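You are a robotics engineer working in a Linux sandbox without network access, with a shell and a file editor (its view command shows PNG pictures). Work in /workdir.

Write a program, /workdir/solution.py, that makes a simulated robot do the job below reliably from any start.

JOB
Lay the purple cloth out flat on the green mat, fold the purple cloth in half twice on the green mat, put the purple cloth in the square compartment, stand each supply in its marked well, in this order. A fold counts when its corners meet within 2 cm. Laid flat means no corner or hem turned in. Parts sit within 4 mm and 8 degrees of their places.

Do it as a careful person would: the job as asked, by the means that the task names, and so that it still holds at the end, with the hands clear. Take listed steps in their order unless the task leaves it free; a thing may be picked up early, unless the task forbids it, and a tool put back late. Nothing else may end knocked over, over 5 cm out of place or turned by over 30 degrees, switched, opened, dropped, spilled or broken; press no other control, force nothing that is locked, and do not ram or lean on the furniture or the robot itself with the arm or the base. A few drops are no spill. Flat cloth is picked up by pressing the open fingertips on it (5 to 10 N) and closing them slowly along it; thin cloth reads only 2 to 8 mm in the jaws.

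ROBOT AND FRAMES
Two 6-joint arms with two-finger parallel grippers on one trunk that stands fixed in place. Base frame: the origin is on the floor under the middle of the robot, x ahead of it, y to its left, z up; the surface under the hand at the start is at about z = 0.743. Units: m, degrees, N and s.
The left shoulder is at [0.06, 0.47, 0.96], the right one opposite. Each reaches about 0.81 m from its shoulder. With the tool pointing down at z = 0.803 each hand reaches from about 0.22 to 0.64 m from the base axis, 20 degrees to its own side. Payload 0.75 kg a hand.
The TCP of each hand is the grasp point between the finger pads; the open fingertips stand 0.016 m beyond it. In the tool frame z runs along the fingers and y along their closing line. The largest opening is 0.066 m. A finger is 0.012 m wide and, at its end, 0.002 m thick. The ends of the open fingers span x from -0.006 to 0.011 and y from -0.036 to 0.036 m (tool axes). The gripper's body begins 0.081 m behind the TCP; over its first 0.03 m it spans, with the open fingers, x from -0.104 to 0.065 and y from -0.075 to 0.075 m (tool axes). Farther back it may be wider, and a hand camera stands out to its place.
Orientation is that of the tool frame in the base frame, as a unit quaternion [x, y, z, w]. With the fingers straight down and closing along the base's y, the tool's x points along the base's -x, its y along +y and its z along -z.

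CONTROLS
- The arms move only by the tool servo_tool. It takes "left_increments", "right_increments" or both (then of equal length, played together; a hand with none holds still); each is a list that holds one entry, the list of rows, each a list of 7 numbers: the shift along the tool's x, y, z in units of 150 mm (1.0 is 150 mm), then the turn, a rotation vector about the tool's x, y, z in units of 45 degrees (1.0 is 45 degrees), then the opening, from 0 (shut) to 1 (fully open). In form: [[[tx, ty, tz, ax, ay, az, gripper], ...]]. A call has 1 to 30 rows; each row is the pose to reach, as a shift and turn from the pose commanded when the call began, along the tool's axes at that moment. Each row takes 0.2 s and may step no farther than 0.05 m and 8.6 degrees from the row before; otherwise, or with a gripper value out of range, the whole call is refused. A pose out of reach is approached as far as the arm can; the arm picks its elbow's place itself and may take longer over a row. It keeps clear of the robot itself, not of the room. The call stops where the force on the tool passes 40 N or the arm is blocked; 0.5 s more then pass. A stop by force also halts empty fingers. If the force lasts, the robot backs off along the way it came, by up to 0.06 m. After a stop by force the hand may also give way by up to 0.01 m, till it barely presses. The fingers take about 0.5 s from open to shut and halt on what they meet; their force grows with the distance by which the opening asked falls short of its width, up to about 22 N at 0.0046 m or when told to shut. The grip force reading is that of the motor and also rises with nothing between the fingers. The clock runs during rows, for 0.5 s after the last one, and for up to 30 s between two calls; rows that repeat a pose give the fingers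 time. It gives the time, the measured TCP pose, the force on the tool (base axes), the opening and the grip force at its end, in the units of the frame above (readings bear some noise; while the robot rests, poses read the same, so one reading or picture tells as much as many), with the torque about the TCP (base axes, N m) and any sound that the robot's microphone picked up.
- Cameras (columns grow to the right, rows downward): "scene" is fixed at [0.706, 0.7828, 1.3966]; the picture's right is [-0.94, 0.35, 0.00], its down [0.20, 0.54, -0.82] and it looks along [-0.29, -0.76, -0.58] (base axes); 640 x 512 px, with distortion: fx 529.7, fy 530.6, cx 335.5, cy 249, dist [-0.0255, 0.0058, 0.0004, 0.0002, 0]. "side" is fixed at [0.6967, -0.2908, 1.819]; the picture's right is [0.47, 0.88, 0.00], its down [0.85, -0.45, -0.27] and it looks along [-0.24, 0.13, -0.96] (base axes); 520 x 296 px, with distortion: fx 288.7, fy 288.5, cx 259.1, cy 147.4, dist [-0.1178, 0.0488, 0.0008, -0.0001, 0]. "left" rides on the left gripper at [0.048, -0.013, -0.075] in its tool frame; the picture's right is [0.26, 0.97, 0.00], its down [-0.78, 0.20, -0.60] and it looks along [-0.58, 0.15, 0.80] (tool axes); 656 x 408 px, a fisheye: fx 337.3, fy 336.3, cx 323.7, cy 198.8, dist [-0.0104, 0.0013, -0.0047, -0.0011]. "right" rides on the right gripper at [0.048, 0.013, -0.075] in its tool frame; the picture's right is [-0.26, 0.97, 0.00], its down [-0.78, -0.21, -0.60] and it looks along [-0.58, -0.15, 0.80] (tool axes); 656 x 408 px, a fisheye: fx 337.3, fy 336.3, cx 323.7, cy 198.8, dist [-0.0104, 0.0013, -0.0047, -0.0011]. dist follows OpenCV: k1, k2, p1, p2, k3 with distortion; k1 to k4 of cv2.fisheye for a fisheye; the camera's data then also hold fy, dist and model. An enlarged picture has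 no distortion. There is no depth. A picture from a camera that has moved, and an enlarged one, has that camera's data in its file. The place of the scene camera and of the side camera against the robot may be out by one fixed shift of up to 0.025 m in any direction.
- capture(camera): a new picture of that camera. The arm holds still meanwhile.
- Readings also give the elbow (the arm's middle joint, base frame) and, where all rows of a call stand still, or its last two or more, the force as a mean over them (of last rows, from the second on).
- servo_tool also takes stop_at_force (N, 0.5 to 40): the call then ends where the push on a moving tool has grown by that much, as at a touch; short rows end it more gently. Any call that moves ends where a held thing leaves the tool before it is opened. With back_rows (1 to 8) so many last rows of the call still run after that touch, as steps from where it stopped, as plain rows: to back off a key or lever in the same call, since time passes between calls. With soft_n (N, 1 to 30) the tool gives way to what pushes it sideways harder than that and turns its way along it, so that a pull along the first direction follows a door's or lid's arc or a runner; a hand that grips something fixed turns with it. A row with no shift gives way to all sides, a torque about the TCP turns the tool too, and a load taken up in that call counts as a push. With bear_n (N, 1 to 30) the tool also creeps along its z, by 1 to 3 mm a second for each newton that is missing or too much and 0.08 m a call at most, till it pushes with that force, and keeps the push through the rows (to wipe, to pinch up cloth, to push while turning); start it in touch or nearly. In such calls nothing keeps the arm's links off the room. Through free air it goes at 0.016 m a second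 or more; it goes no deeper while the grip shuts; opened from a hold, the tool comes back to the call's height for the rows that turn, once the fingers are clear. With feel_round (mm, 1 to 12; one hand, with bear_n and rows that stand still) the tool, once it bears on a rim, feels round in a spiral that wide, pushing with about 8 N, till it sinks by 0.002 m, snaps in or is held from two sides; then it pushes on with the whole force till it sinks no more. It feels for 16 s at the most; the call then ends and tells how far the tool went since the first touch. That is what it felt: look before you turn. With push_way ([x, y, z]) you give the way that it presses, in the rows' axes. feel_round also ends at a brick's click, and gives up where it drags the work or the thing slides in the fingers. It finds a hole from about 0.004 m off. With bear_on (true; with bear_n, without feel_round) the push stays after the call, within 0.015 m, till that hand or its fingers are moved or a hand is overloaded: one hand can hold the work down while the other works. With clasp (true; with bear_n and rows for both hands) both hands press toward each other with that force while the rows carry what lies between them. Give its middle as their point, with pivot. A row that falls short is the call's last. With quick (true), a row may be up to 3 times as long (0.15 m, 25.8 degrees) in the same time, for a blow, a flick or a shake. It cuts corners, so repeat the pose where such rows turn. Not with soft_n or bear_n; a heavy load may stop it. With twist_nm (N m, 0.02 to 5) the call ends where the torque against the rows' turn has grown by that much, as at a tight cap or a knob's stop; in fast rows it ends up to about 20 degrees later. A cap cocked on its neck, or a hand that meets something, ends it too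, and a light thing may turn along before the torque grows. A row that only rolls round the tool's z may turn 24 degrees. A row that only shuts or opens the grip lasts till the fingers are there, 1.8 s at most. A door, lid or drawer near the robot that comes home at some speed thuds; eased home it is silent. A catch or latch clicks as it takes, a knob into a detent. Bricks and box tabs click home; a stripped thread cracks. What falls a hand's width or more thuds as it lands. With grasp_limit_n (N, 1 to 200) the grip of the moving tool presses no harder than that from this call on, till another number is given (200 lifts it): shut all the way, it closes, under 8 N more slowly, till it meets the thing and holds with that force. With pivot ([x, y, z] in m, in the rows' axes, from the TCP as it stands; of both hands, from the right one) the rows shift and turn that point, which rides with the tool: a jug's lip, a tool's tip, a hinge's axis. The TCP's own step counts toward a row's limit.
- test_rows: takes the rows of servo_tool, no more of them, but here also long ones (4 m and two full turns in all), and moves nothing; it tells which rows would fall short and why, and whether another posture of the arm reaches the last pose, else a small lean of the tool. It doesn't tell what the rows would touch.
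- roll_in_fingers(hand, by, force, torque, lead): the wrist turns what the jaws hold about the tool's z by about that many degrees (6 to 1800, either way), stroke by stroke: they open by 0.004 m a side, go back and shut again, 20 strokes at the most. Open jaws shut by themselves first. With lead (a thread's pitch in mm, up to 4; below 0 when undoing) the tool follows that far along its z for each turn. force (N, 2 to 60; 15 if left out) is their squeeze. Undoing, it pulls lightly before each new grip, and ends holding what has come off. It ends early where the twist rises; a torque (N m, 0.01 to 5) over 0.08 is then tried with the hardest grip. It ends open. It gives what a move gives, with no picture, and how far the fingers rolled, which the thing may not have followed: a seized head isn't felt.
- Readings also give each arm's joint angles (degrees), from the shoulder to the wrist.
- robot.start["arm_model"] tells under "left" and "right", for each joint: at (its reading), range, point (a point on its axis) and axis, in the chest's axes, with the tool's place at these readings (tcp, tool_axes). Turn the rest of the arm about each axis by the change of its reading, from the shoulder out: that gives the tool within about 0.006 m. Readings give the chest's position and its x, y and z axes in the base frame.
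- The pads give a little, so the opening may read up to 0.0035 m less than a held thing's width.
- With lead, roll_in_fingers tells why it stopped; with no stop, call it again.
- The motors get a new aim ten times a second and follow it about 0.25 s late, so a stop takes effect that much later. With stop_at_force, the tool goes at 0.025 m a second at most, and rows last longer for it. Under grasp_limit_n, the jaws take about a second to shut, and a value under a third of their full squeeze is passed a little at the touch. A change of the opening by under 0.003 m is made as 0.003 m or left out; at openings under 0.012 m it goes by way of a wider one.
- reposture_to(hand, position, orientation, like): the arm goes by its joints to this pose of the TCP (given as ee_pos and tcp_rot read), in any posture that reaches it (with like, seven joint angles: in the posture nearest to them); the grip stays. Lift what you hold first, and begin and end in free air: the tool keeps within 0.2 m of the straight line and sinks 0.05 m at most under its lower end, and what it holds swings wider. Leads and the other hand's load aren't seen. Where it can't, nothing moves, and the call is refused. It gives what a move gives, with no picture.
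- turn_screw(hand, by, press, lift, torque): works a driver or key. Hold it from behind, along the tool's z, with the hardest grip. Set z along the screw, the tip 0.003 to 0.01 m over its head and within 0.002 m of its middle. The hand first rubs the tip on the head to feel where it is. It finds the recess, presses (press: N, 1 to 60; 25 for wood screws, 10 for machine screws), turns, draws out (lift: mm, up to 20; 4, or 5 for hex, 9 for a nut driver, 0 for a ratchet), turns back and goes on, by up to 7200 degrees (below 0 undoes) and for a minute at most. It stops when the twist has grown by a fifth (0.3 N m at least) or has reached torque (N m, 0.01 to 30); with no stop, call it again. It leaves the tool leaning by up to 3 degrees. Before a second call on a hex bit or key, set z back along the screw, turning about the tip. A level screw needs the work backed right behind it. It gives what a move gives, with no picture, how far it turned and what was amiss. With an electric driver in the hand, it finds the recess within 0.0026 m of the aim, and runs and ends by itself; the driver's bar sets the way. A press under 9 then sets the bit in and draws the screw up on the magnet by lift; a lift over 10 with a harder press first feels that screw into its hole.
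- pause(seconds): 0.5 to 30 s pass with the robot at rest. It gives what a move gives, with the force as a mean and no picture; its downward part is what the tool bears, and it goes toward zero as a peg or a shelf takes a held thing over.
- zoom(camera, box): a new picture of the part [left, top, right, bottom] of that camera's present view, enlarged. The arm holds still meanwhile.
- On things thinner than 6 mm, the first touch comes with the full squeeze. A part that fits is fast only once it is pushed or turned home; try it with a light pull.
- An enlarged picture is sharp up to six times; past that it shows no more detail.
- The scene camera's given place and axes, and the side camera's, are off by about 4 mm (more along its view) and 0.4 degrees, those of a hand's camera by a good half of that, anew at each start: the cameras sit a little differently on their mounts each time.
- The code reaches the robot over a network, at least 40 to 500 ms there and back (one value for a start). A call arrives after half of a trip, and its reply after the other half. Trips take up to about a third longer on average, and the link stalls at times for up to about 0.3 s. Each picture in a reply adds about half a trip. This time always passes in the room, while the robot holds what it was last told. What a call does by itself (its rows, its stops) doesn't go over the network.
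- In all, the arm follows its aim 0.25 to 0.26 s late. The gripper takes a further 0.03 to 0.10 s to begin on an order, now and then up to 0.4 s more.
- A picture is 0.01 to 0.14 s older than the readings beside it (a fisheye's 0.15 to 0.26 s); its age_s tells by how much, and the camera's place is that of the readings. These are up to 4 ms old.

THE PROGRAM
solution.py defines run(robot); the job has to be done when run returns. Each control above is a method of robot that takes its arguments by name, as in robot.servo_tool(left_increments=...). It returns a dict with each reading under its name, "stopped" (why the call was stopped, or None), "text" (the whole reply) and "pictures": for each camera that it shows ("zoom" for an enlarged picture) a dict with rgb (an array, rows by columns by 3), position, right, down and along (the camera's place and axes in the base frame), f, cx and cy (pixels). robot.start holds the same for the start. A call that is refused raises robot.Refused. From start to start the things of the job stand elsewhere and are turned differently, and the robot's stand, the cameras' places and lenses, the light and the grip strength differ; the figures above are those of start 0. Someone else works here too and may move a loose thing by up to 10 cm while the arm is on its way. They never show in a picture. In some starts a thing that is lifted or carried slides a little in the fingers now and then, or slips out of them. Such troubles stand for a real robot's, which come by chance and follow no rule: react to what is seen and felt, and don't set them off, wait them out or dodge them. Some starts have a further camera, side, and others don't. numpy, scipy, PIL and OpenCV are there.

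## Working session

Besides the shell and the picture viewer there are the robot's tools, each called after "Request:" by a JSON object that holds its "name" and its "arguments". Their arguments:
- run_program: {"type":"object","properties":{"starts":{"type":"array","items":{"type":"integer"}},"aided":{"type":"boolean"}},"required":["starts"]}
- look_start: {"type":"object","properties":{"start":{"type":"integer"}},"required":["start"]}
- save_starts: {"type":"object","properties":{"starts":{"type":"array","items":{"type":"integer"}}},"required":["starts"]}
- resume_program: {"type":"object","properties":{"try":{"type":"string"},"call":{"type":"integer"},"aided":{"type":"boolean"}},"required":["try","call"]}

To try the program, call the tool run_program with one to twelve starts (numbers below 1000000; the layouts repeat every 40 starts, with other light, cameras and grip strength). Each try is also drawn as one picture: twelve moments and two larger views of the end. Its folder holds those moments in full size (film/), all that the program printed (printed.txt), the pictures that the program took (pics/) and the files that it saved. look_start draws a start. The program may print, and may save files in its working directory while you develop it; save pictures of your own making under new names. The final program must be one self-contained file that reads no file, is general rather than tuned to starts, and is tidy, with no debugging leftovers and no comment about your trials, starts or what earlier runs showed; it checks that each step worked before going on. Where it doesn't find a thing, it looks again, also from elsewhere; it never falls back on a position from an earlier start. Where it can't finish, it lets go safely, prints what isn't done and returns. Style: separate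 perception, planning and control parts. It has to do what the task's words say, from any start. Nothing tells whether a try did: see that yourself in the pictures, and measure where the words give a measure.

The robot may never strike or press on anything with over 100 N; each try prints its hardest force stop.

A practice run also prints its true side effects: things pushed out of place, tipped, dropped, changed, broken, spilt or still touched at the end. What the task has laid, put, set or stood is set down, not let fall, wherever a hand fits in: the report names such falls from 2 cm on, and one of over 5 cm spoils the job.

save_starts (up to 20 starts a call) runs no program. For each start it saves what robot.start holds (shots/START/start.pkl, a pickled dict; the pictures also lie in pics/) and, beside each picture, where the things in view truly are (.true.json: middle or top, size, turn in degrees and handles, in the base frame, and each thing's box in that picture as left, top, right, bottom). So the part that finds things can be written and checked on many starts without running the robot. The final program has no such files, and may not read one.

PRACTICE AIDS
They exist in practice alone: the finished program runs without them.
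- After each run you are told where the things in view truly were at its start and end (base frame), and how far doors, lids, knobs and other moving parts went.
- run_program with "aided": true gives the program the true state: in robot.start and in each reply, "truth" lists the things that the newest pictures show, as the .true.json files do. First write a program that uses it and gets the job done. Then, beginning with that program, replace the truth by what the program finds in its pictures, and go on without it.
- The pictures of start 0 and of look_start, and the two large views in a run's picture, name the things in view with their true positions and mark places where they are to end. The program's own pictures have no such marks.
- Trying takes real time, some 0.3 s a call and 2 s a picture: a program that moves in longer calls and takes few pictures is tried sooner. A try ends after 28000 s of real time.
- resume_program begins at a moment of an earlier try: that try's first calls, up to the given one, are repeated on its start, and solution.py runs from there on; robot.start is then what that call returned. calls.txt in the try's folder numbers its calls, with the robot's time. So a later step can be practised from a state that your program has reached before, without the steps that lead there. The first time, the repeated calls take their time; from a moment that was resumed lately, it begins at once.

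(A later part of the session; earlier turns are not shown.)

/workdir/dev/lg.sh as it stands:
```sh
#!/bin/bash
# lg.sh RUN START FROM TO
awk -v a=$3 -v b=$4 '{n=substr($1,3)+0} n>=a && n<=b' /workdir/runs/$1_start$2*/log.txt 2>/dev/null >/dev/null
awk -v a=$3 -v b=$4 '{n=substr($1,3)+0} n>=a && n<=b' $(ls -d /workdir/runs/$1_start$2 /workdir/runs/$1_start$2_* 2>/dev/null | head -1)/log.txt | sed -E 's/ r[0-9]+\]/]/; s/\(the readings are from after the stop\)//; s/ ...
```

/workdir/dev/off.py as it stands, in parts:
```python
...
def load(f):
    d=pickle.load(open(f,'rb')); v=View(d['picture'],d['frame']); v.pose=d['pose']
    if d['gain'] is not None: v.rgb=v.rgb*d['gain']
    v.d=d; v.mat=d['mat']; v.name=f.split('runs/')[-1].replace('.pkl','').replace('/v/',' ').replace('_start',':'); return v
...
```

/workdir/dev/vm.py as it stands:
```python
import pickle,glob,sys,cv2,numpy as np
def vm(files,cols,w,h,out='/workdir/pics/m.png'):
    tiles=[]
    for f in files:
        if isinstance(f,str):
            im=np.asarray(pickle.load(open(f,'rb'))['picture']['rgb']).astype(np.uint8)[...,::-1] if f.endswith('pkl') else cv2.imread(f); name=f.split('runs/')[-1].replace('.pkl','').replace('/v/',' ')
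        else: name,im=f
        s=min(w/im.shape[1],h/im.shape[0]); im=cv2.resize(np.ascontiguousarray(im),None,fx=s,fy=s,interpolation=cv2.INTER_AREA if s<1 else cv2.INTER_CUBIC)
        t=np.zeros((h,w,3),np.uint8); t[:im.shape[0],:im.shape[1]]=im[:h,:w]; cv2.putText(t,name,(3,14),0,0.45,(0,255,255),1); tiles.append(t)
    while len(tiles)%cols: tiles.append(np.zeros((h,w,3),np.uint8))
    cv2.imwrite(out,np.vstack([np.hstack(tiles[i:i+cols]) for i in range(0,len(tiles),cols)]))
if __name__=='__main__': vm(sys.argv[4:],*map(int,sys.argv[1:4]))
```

Request:
{"name": "resume_program", "arguments": {"try": "019_start9", "call": 114, "aided": true}}

```text
start 9: the program ran to its end; ended at 259 s after 81 calls; force stops 0; side effects: none; picture: runs/026_start9/film.png
truly, at the start (base frame, m): purple cloth middle [0.543, 0.315, 0.764], its own corners [[0.48, 0.409, 0.741], [0.48, 0.29, 0.741], [0.474, 0.235, 0.743], [0.617, 0.385, 0.747]], 20% lying open; green mat top [0.425, -0.04, 0.743], turned -90.0 degrees; square compartment top [0.452, -0.395, 0.745], turned -90.0 degrees; small foam ball middle [0.387, 0.381, 0.762], turned -85.0 degrees; small glue pot middle [0.262, 0.223, 0.761], turned 122.0 degrees; blue pin tube middle [0.279, 0.403, 0.764], turned -134.0 degrees; red ribbon roll middle [0.391, 0.236, 0.755], turned 4.0 degrees; gold thread bobbin middle [0.299, 0.287, 0.76], turned -27.0 degrees
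truly, at the end (base frame, m): purple cloth middle [0.435, -0.022, 0.746], its own corners [[0.486, -0.202, 0.744], [0.481, -0.197, 0.759], [0.543, 0.126, 0.746], [0.543, 0.128, 0.744]], 51% lying open; green mat top [0.425, -0.04, 0.743], turned -90.0 degrees; square compartment top [0.452, -0.395, 0.745], turned -90.0 degrees; small foam ball middle [0.387, 0.381, 0.762], turned -85.0 degrees; small glue pot middle [0.262, 0.223, 0.761], turned 122.0 degrees; blue pin tube middle [0.279, 0.403, 0.764], turned -134.0 degrees; red ribbon roll middle [0.391, 0.236, 0.755], turned 4.0 degrees; gold thread bobbin middle [0.299, 0.287, 0.76], turned -27.0 degrees; wooden kit case middle [0.41, -0.395, 0.752], turned -90.0 degrees
```

```bash
cd /workdir/dev; cut -c1-250 ../runs/026_start9*/log.txt | sed "s/, /,/g;s/'//g;s/np.float64//g" | cut -d' ' -f1,4- | head -50; python3 vm.py 7 280 210 $(ls ../runs/026_start9/d_*zA*l.png) $(ls ../runs/026_start9/d_*zA*r.png) $(ls ../runs/026_start9/d_*zB*l.png) $(ls ../runs/026_start9/d_*zB*r.png)
```

```text
[#0 RESUME /workdir/runs/025_start9/log.pkl
[#2 CHECKPOINT resumed
[#10   force {l: [0.9,-0.8,1.6],r: [-0.8,0.1,1.7]} [array([ 7. ,-6. , 9.6]),array([2. ,1.1,9.3])] level [-0.7,0.6]
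[#12 RES A [(l,31.4,in,(20.8),z,(1.6),F,10,[[-17,3,7],[-18,0,1]]),(r,30.7,in,(19.8),z,(1.7),F,9,[[22,-2,1],[12,0,8]])]
[#15 RES A [(l,24.6,in,(18.0),z,(1.8),F,7,[[-16,-1,6],[-17,-3,1]]),(r,25.0,in,(17.8),z,(2.0),F,6,[[22,-4,1],[12,-3,8]])]
[#18 RES A [(l,19.8,in,(15.4),z,(1.7),F,9,[[-16,0,11],[-17,-3,1]]),(r,21.1,in,(16.7),z,(2.0),F,6,[[21,-5,1],[11,-3,8]])]
[#21 RES A [(l,17.6,in,(14.4),z,(2.1),F,3,[[-16,-2,10],[-17,-3,1]]),(r,16.6,in,(15.9),z,(1.9),F,6,[[19,-5,1],[10,-1,9]])]
[#24 RES A [(l,14.7,in,(13.1),z,(2.1),F,4,[[-16,0,11],[-17,-2,1]]),(r,14.1,in,(16.4),z,(1.7),F,8,[[16,-6,1],[8,3,11]])]
[#27 RES A [(l,10.9,in,(11.7),z,(2.2),F,6,[[-16,7,12],[-17,1,1]]),(r,10.9,in,(17.3),z,(1.9),F,7,[[13,-4,1],[6,6,13]])]
[#30 RES A [(l,8.0,in,(11.1),z,(3.0),F,6,[[-16,4,12],[-17,4,2]]),(r,8.0,in,(16.3),z,(2.1),F,8,[[12,-5,1],[6,10,13]])]
[#34 RES A_lift [(l,1.6,20,-3,[[-16,1,32],[-19,-17,1]]),(r,1.9,29,-3,[[10,-1,39],[19,-23,1]])]
[#44   force {l: [-0.5,-0.4,1.3],r: [-0.3,0.4,1.5]} [array([ 9.2,-7. ,10.8]),array([ 2.8, 2.8,12.7])] level [0.2,-0.1]
[#48 RES smooth [(l,59.8,26,-1,[[-5,-14,7],[-2,-16,1]]),(r,59.8,23,-2,[[2,-29,9],[9,-33,1]])]
[#54   force {l: [1.6,-1.1,2.1],r: [0.9,0.0,2.1]} [array([11. ,-8.1, 8.3]),array([-1.2,-0.1, 9.3])] level [0.4,-0.9]
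[#56 RES B [(l,31.0,in,(20.8),z,(2.1),F,8,[[-15,3,8],[-15,-1,1]]),(r,30.7,in,(20.1),z,(2.1),F,9,[[21,1,1],[13,0,9]])]
[#59 RES B [(l,24.3,in,(18.0),z,(2.5),F,3,[[-13,0,6],[-13,-3,1]]),(r,24.6,in,(18.2),z,(2.1),F,7,[[20,-1,1],[12,-3,8]])]
[#62 RES B [(l,21.4,in,(17.3),z,(2.5),F,4,[[-13,0,6],[-13,-3,1]]),(r,20.5,in,(18.0),z,(2.5),F,7,[[20,-1,1],[12,-2,8]])]
[#65 RES B [(l,16.6,in,(16.2),z,(2.4),F,4,[[-14,3,9],[-13,0,1]]),(r,17.0,in,(17.4),z,(2.3),F,6,[[20,-1,1],[12,1,9]])]
[#68 RES B [(l,13.8,in,(15.7),z,(2.3),F,3,[[-14,3,8],[-13,-2,1]]),(r,14.1,in,(16.9),z,(2.5),F,8,[[20,0,1],[11,4,11]])]
[#69 REPLY servo_tool [stopped in row 1 (right hand): the held thing left the tool; the commanded pose is now the measured one]
[#71 RES B [(l,10.6,in,(14.8),z,(2.8),F,3,[[-14,5,8],[-12,-1,1]]),(r,10.6,in,(16.7),z,(2.6),F,4,[[18,1,1],[11,8,13]])]
[#72 REPLY servo_tool [stopped in row 1 (left hand): the held thing left the tool; the commanded pose is now the measured one]
[#74 RES B [(l,6.7,in,(13.7),z,(5.3),F,0,[[-15,8,8],[-15,1,1]]),(r,6.4,in,(14.7),z,(2.9),F,1,[[18,-1,1],[11,11,15]])]
[#78 RES B_lift [(l,1.9,38,-2,[[-11,1,44],[-12,-25,1]]),(r,1.9,37,-2,[[9,-1,49],[17,-22,1]])]
[#81 END
```

View /workdir/pics/m.png

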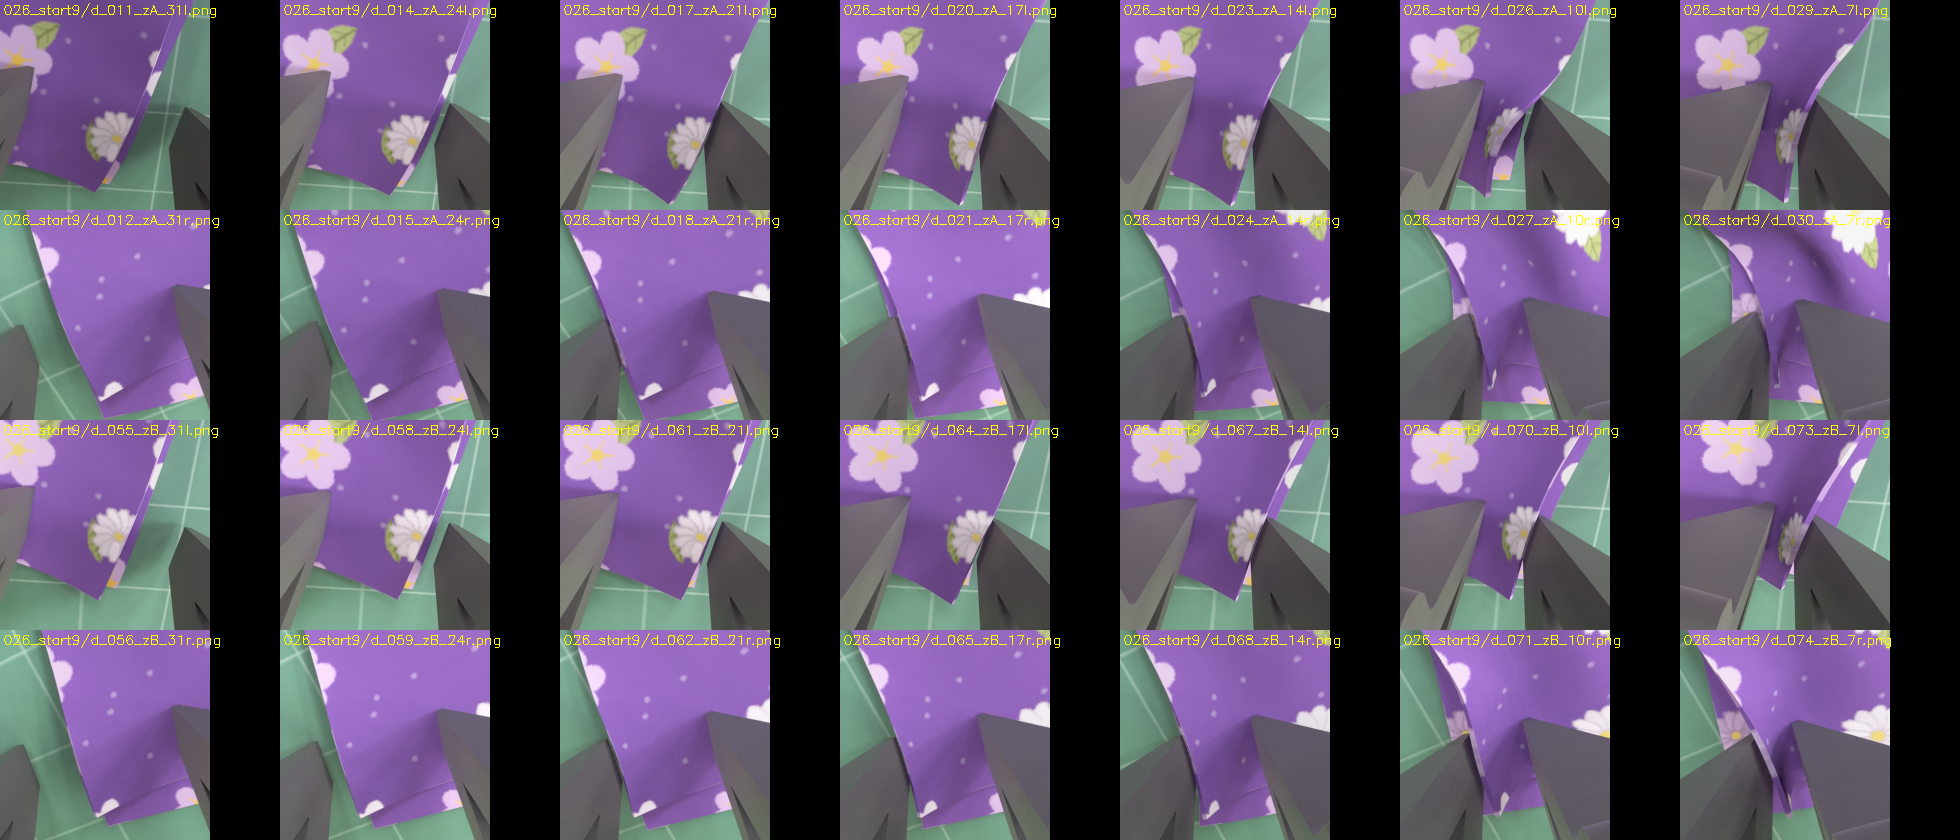

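```bash
cd /workdir/dev; mv e18.py old/; ./lg.sh 022 5 248 262 200; cat > /tmp/k.py <<'E'
import pickle,numpy as np,glob,re
from scipy.spatial.transform import Rotation as R
np.set_printoptions(suppress=True,precision=3,linewidth=200)
for d in sorted(glob.glob('/workdir/runs/022_start*')):
    E=pickle.load(open(d+'/log.pkl','rb')); last={}; seen=0
    for n,name,kw,r in E:
        for t in r.get('truth',[]):
            if t['name'] in('purple cloth','green mat','square compartment'): continue
            c=np.array(t.get('centre',t.get('middle')))
            if t['name'] in last and np.linalg.norm(c-last[t['name']])>0.003: print(d[-7:],n,t['name'],last[t['name']],c)
            last[t['name']]=c
        m=re.search(r"(\w+) hand out of reach.*robot's body; short by ([\d.]+)",r['text'])
        if m and n>seen+25:
            seen=n; h=m.group(1); M=R.from_quat(r[h+'_tcp_rot']).as_matrix(); print(d[-7:],n,'BODY',h,m.group(2),np.array(r[h+'_ee_pos']),'-x',-M[:,0],'z',M[:,2])
E
python3 /tmp/k.py; grep -h REPLY ../runs/022_start*/log.txt | sed 's/.*REPLY//; s/[0-9.]\+/N/g; s/left\|right/H/g' | cut -c1-150 | sort | uniq -c | sort -rn | head -12
```

```text
[#248 412s] RES curled open 0.97  [[192, -146, 13], [189, 176, 1], [-138, 187, 4], [-132, -142, 6]]
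[#250 418s]   edge left 2
[#251 418s]   edge right 1
[#254 422s]  ["left hand out of reach, approached as far as the arm can: row 1 (row 1: the arm would meet the robot's body; short by 0.008 m and 1.0 degrees)", "right hand out of reach, approached as 
[#261 434s]   edge left 2
[#262 434s]   edge right 2
_start1 54 gold thread bobbin [0.28  0.205 0.76 ] [0.27  0.204 0.762]
_start1 55 gold thread bobbin [0.27  0.204 0.762] [0.219 0.204 0.752]
_start1 159 BODY left 0.006 [ 0.276 -0.17   0.786] -x [ 0.751 -0.258  0.608] z [ 0.512 -0.355 -0.783]
start15 63 BODY left 0.011 [0.245 0.12  0.762] -x [ 0.541 -0.841 -0.011] z [ 0.018  0.024 -1.   ]
_start4 100 BODY left 0.01 [0.24  0.114 0.763] -x [ 0.359 -0.933 -0.026] z [ 0.019  0.035 -0.999]
_start5 45 BODY right 0.009 [ 0.235 -0.098  0.764] -x [-0.007  0.999 -0.047] z [ 0.024 -0.047 -0.999]
_start5 78 BODY right 0.003 [ 0.249 -0.077  0.766] -x [ 0.05   0.998 -0.043] z [ 0.017 -0.044 -0.999]
_start5 129 BODY left 0.003 [0.258 0.123 0.764] -x [-0.109 -0.992 -0.06 ] z [ 0.009  0.059 -0.998]
_start5 184 BODY left 0.003 [0.256 0.132 0.763] -x [-0.109 -0.992 -0.063] z [ 0.002  0.064 -0.998]
_start5 254 BODY left 0.008 [0.248 0.134 0.767] -x [-0.085 -0.995 -0.056] z [ 0.026  0.054 -0.998]
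_start6 63 BODY right 0.003 [ 0.244 -0.242  0.762] -x [0.642 0.767 0.004] z [-0.008  0.012 -1.   ]
     51  servo_tool ['stopped in row N (H hand): the held thing H the tool; the commanded pose is now the measured one']
     14  servo_tool ["H hand out of reach, approached as far as the arm can: row N (row N: the arm would meet the robot's body; short by N m and N degrees)"]
      3  servo_tool ["H hand out of reach, approached as far as the arm can: row N (row N: the arm would meet the robot's body; short by N m and N degrees)", 
      2  servo_tool ["H hand out of reach, approached as far as the arm can: row N (row N: the arm can't take that pose from this posture; short by N m and N 
      1  servo_tool ['H hand out of reach, approached as far as the arm can: row N (row N: joint N at its end (N is at the shoulder); short by N m and N degre
      1  servo_tool ["stopped in row N (H hand): the arm was blocked (arm near the robot's body); the commanded pose is now the measured one"]
```

```bash
cd /workdir/dev; ls; wc -l src/*.py harness.py common.py; cat build.sh; cat src/10_geometry.py src/20_view.py
```

```text
build.sh
common.py
dry.py
fz.py
harness.py
lg.sh
lib.py
off.py
old
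res.sh
seq2.py
src
tr.py
vm.py
  135 src/10_geometry.py
  250 src/20_view.py
  141 src/30_cloth_view.py
  143 src/40_arm.py
  157 src/50_cloth_plan.py
  211 src/60_rig.py
   77 src/70_calibrate.py
  300 src/75_cloth_moves.py
   93 harness.py
   25 common.py
 1532 total
#!/bin/bash
# build.sh [experiment.py] : development build with harness;  build.sh final : plain program
cd /workdir/dev
python3 - "$@" <<'P'
import sys,glob
s="\n\n\n".join(open(f).read().strip("\n") for f in sorted(glob.glob('src/*.py')))+"\n"
open('lib.py','w').write(s+"\ndef say(*a): print(*a)\ndef report(*a): pass\n")
if sys.argv[1:]==['final']:
    s="".join(l for l in s.splitlines(True) if not l.rstrip().endswith('#D'))
else:
    s+=open('harness.py').read()+"".join(open(f).read() for f in sys.argv[1:])
compile(s,'solution.py','exec'); open('../solution.py','w').write(s)
P
import collections
import itertools
import math
import re

import cv2
import numpy as np
from scipy import ndimage
from scipy.spatial.transform import Rotation

# ======================================================================================
# Geometry
# ======================================================================================

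HANDS = ("left", "right")
SIDE = {"left": 1.0, "right": -1.0}
UP = np.array([0.0, 0.0, 1.0])

MAT_Z = 0.743
TABLE_Z = MAT_Z - 0.003
MAT_HALF = np.array([0.20, 0.22])
MAT_CELL = 0.02


class Setback(Exception):
    """A step cannot be completed."""


def unit(v):
    v = np.asarray(v, float)
    return v / (np.linalg.norm(v, axis=-1, keepdims=True) + 1e-12)


def length(v):
    return np.linalg.norm(v, axis=-1)


def at_height(xy, z):
    xy = np.asarray(xy, float)[..., :2]
    return np.concatenate([xy, np.full(xy.shape[:-1] + (1,), z)], -1)


def heading(degrees):
    a = np.radians(degrees)
    return np.stack([np.cos(a), np.sin(a), np.zeros_like(a)], -1)


def bearing(v):
    return math.degrees(math.atan2(v[1], v[0]))


def wrap(degrees, period=360.0):
    return (degrees + period / 2) % period - period / 2


def across(v):
    """Plane vectors turned a quarter turn anticlockwise."""
    return np.stack([-v[..., 1], v[..., 0]], -1)


def turn(vector):
    return Rotation.from_rotvec(vector).as_matrix()


def turn_vector(matrix):
    return Rotation.from_matrix(matrix).as_rotvec()


def pose(position, axes=None):
    t = np.eye(4)
    t[:3, 3] = position
    if axes is not None:
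        t[:3, :3] = axes
    return t


def carry(t, points):
    return np.asarray(points) @ t[:3, :3].T + t[:3, 3]


def shifted(t, shift):
    return pose(t[:3, 3] + shift, t[:3, :3])


def nudge(twist, pivot):
    """The motion that turns by twist[3:] about the pivot and shifts by twist[:3]."""
    r = turn(twist[3:])
    return pose(pivot + twist[:3] - r @ pivot, r)


def twist_between(start, end):
    return np.concatenate([end[:3, 3] - start[:3, 3], turn_vector(end[:3, :3] @ start[:3, :3].T)])


def tool_axes(yaw=0.0, tilt=0.0, toward=None):
    """Fingers down, the camera facing `yaw`, the tips then swung by `tilt` toward a bearing."""
    down = turn(UP * math.radians(yaw)) @ np.diag([-1.0, 1.0, -1.0])
    way = heading(yaw if toward is None else toward)
    return turn(np.cross(way, UP) * math.radians(tilt)) @ down


def yaw_and_lean(axes):
    """Inverse of tool_axes: the yaw, and the tilt as a level vector in degrees."""
    fingers = axes[:, 2]
    tilt = math.atan2(length(fingers[:2]), -fingers[2])
    way = unit(at_height(fingers, 0.0))
    down = turn(-np.cross(way, UP) * tilt) @ axes
    return bearing(-down[:, 0]), way * math.degrees(tilt)


def box_corners(centre, half):
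    return np.asarray(centre)[:2] + np.array([[-1, -1], [1, -1], [1, 1], [-1, 1]]) * half


def robust_fit(residuals, prior, scales, start=None):
    """Gauss-Newton with Cauchy weights and a zero-mean prior (an information matrix).

    Returns the estimate, the information that the data gave, and the residuals.
    """
    x = np.zeros(len(prior)) if start is None else np.array(start, float)
    information = np.zeros_like(prior)
    for scale in scales:
        r = residuals(x)
        slope = np.stack([(residuals(x + e * 1e-6) - r) / 1e-6 for e in np.eye(len(x))], 1)
        step = np.zeros_like(x)
        for _ in range(6):
            weighted = slope.T / (1 + ((r + slope @ step) / scale) ** 2)
            information = weighted @ slope
            step = -np.linalg.solve(information + prior, weighted @ r + prior @ x)
        x = x + step
    return x, information, residuals(x)


def twist_prior(shift, degrees):
    return np.diag(np.repeat([shift, math.radians(degrees)], 3) ** -2.0)
# ======================================================================================
# Perception: pictures
# ======================================================================================

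MAT_COLOUR = np.array([69.0, 110.0, 88.0])


def blur(image, sigma):
    return cv2.GaussianBlur(np.asarray(image, np.float32), (0, 0), sigma)


def disc(radius):
    size = 2 * max(int(round(radius)), 1) + 1
    return cv2.getStructuringElement(cv2.MORPH_ELLIPSE, (size, size))


def morph(mask, operation, radius):
    return cv2.morphologyEx(mask.astype(np.uint8), operation, disc(radius)) > 0


def outlines(mask):
    found = cv2.findContours(mask.astype(np.uint8), cv2.RETR_EXTERNAL, cv2.CHAIN_APPROX_NONE)[0]
    return [c[:, 0].astype(float) for c in sorted(found, key=cv2.contourArea, reverse=True)]


def sample(image, pixels, outside=None):
    """Bilinear values of a one-channel image; beyond its border `outside`, or the nearest value."""
    return ndimage.map_coordinates(np.asarray(image, np.float32), [pixels[..., 1], pixels[..., 0]], order=1,
                                   mode="nearest" if outside is None else "constant", cval=outside or 0.0)


def snap(image, pixels, normals, reach):
    """Slide pixels along their normals to where the image rises most; also gives that rise per pixel."""
    steps = np.arange(-reach - 1, reach + 1.01, 0.25)
    profile = sample(image, pixels[:, None] + steps[None, :, None] * normals[:, None])
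    rise = 4 * ndimage.gaussian_filter1d(profile, 3, axis=1, order=1, mode="nearest")
    best = rise[:, 4:-4].argmax(1) + 4
    before, peak, after = (rise[np.arange(len(best)), best + k] for k in (-1, 0, 1))
    fine = np.clip((after - before) / np.maximum(4 * peak - 2 * before - 2 * after, 1e-9), -1, 1)
    return pixels + normals * (steps[best] + 0.25 * fine)[:, None], peak


class View:
    """A picture with its lens and the camera's pose in the table frame, as given and as corrected."""

    def __init__(self, picture, frame):
        self.rgb = np.asarray(picture["rgb"], np.float32)
        self.size = np.array(self.rgb.shape[1::-1])
        u, _, vt = np.linalg.svd(np.column_stack([picture["right"], picture["down"], picture["along"]]))
        self.nominal = frame @ pose(picture["position"], u @ vt)
        self.pose = self.nominal
        self.focal = np.array([picture["f"], picture.get("fy", picture["f"])], float)
        self.centre = np.array([picture["cx"], picture["cy"]], float)
        self.fisheye = picture.get("model") == "fisheye"
        self.dist = np.asarray(picture.get("dist", np.zeros(5)), float)

    @property
    def eye(self):
        return self.pose[:3, 3]

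    def project(self, points):
        c = (np.asarray(points, float) - self.eye) @ self.pose[:3, :3]
        if self.fisheye:
            r = length(c[..., :2]) + 1e-12
            angle = np.arctan2(r, c[..., 2])
            bend = np.polyval([*self.dist[::-1], 1.0], np.minimum(angle, 1.35) ** 2)
            xy = c[..., :2] * (angle * bend / r)[..., None]
        else:
            x, y = (c[..., k] / np.maximum(c[..., 2], 1e-3) for k in (0, 1))
            k1, k2, p1, p2, k3 = self.dist
            s = np.minimum(x * x + y * y, 2.0)
            bend = np.polyval([k3, k2, k1, 1.0], s)
            xy = np.stack([x * bend + 2 * p1 * x * y + p2 * (s + 2 * x * x),
                           y * bend + 2 * p2 * x * y + p1 * (s + 2 * y * y)], -1)
        return xy * self.focal + self.centre

    def rays(self, pixels):
        pixels = np.asarray(pixels, float)
        if pixels.size == 0:
            return np.zeros((0, 3))
        lens = np.diag([*self.focal, 1.0])
        lens[:2, 2] = self.centre
        straighten = cv2.fisheye.undistortPoints if self.fisheye else cv2.undistortPoints
        xy = straighten(pixels.reshape(-1, 1, 2).copy(), lens, self.dist).reshape(pixels.shape)
        return unit(at_height(xy, 1.0)) @ self.pose[:3, :3].T

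    def on_plane(self, pixels, z):
        return meet_plane(self.eye, self.rays(pixels), z)

    def shows(self, pixels, margin=2):
        return np.all((pixels >= margin) & (pixels <= self.size - 1 - margin), -1)

    def pixel_size(self, point):
        return length(np.asarray(point) - self.eye) / self.focal[0]

    def from_above(self, image, points, outside=0):
        """The image's values at a grid of points in the room."""
        pixels = self.project(points).astype(np.float32)
        return cv2.remap(np.asarray(image, np.float32), pixels[..., 0], pixels[..., 1], cv2.INTER_LINEAR,
                         borderValue=outside)

    def tints(self, sigma=0.8):
        """Log ratios of red and of blue to green, and the brightest channel."""
        smooth = blur(self.rgb, sigma) + 3
        return np.log(smooth[..., 0] / smooth[..., 1]), np.log(smooth[..., 2] / smooth[..., 1]), smooth.max(-1)


def meet_plane(eye, rays, z):
    return eye + rays * ((z - eye[2]) / np.minimum(rays[..., 2], -0.02))[..., None]


class Grid:
    """A level raster over the table; its columns run along x and its rows along y."""

    def __init__(self, centre, half, step):
        self.low = np.asarray(centre, float)[:2] - half
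        self.step = step
        count = np.broadcast_to(np.round(2 * np.asarray(half) / step).astype(int) + 1, 2)
        self.xy = self.place(np.stack(np.meshgrid(np.arange(count[0]), np.arange(count[1])), -1))

    def place(self, cells):
        return self.low + np.asarray(cells) * self.step

    def cell(self, xy):
        return (np.asarray(xy)[..., :2] - self.low) / self.step


# ======================================================================================
# Perception: the mat and the fingers as calibration targets
# ======================================================================================

# The fingertips' middle in the tool frame, and the edges of a finger that its camera sees in outline.
TIP = np.array([0.0033, 0.0, 0.017])
FINGER_EDGES = np.array([[[0.0110, 0.0098, 0.0017], [0.0087, 0.0034, 0.0143]],
                         [[0.0068, 0.0000, 0.0170], [-0.0002, 0.0000, 0.0170]],
                         [[-0.0024, 0.0002, 0.0148], [-0.0060, 0.0012, 0.0043]]])


def mat_mask(view):
    red, blue, bright = view.tints()
    green = (red < -0.2) & (blue < -0.08) & (blue > red - 0.12)
    if green.any():
        green &= bright > 0.4 * np.percentile(bright[green], 70)
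    return morph(morph(green, cv2.MORPH_OPEN, 1), cv2.MORPH_CLOSE, 2)


def colour_gain(view):
    """Channel gains that give the mat its usual colour, or None without enough mat in view."""
    inner = morph(mat_mask(view), cv2.MORPH_ERODE, 3)
    return (MAT_COLOUR / np.median(view.rgb[inner], 0)).astype(np.float32) if inner.sum() > 1000 else None


def find_mat(view):
    """The mat's middle and yaw as this camera has them, or None."""
    grid = Grid([0.5, 0.0], np.array([0.45, 0.6]), 0.002)
    seen = view.from_above(mat_mask(view), at_height(grid.xy, MAT_Z)) > 0.5
    for outline in outlines(morph(seen, cv2.MORPH_OPEN, 3))[:1]:
        centre, size, yaw = cv2.minAreaRect(outline.astype(np.float32))
        if np.abs(np.sort(size) * grid.step - 2 * MAT_HALF).max() < 0.04:
            return at_height(grid.place(centre), MAT_Z), wrap(yaw, 90.0)
    return None


def mat_border(view, mask):
    """Pixels where the mat ends and the table begins."""
    pixels = np.vstack([np.zeros((0, 2))] + [c[::2] for c in outlines(mask) if len(c) > 40])
    down, right = np.gradient(blur(mask, 2))
    out = -unit(np.stack([sample(right, pixels), sample(down, pixels)], -1))
    red, blue, _ = view.tints()
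    level = blur(view.rgb[..., 0], 0.6)
    beyond = pixels + 5 * out
    wood = ((sample(level, beyond) > 1.4 * sample(level, pixels - 4 * out))
            & (sample(red, beyond) > 0.03) & (sample(blue, beyond) < -0.18))
    return snap(level, pixels[wood], out[wood], 3)[0]


def mat_lines(view, mask):
    """Pixels on the crests of the mat's grid lines."""
    level = np.log(view.rgb.sum(-1) + 10)
    dx, dy, xx, yy, xy = (ndimage.gaussian_filter(level, 1.2, order=o, truncate=6)
                          for o in ((0, 1), (1, 0), (0, 2), (2, 0), (1, 1)))
    bend = (xx + yy) / 2 - np.hypot((xx - yy) / 2, xy)
    angle = 0.5 * np.arctan2(-2 * xy, yy - xx)
    normal = np.stack([np.cos(angle), np.sin(angle)], -1)
    offset = -(dx * normal[..., 0] + dy * normal[..., 1]) / np.minimum(bend, -1e-9)
    crest = morph(mask, cv2.MORPH_ERODE, 6) & (np.abs(offset) < 0.55)
    if crest.any():
        crest &= bend < min(-0.008, 0.5 * np.percentile(bend[crest], 5))
    pixels = np.argwhere(crest)[:, ::-1] + normal[crest] * offset[crest][:, None]
    return pixels[::len(pixels) // 1000 + 1]


def sight_on_mat(view, mat, pivot, prior, use_grid=True):
    """The twist about `pivot` that makes the camera agree with the mat, and its information; or None."""
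    mask = mat_mask(view)

    def hits(rays, twist):
        move = nudge(twist, pivot)
        return (meet_plane(carry(move, view.eye), rays @ move[:3, :3].T, MAT_Z) - mat)[:, :2]

    def usable(pixels, coarsest):
        rays = view.rays(pixels)
        grain = (view.eye[2] - MAT_Z) / np.minimum(rays[:, 2], -0.02) ** 2 / view.focal[0]
        return rays[grain < coarsest], grain[grain < coarsest]

    border, border_grain = usable(mat_border(view, mask), 0.005)
    lines, line_grain = usable(mat_lines(view, mask), 0.0016)
    if len(border) < 40:
        return None

    def off_border(twist):
        return (np.abs(hits(border, twist)) - MAT_HALF).max(1) / border_grain

    def off_lines(twist):
        d = wrap(hits(lines, twist), MAT_CELL)
        return np.where(np.abs(d[:, 0]) < np.abs(d[:, 1]), d[:, 0], d[:, 1]) / line_grain

    def off_both(twist):
        return np.concatenate([0.5 * off_border(twist), off_lines(twist)])

    twist, information, _ = robust_fit(lambda t: 0.3 * off_border(t), prior, (12, 6, 3, 1, 0.5, 0.3))
    if use_grid and len(lines) > 150:
        fine, fine_information, _ = robust_fit(off_both, prior, (4, 2, 1, 0.7, 0.7), twist)
        if np.median(np.abs(off_lines(fine))) < 0.7 and np.percentile(np.abs(off_border(fine)), 85) < 2.5:
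            return fine, fine_information
    return (twist, information * 0.1) if np.median(np.abs(off_border(twist))) < 1.0 else None


def camera_seat(shots):
    """How far a hand's camera sits off its nominal place, from (view, tool pose, opening) shots."""
    along = np.linspace(0, 1, 8)[:, None]
    points = np.vstack([a + (b - a) * along for a, b in FINGER_EDGES])
    ways = np.repeat(unit(FINGER_EDGES[:, 1] - FINGER_EDGES[:, 0]), len(along), 0)
    seat = np.zeros(3)
    for reach in (20, 10, 5, 3):
        marks = []
        for (view, tool, opening), side in itertools.product(shots, (-1, 1)):
            mirror = np.array([1, side, 1])
            edge = (points + [0, opening / 2, 0]) * mirror
            pixels = view.project(carry(tool, edge - seat))
            normals = side * across(unit(view.project(carry(tool, edge - seat + 0.001 * ways * mirror)) - pixels))
            found, rise = snap(np.minimum(view.rgb[..., 1], 130), pixels, normals, reach)
            good = rise > 6
            marks.append((view, tool, edge[good], found[good], normals[good]))

        def misfit(shift):
            return np.concatenate([((v.project(carry(t, e - shift)) - q) * n).sum(1) for v, t, e, q, n in marks])

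        seat = robust_fit(misfit, np.eye(3) / 0.003 ** 2, (reach / 3, reach / 6), seat)[0]
    return seat
```

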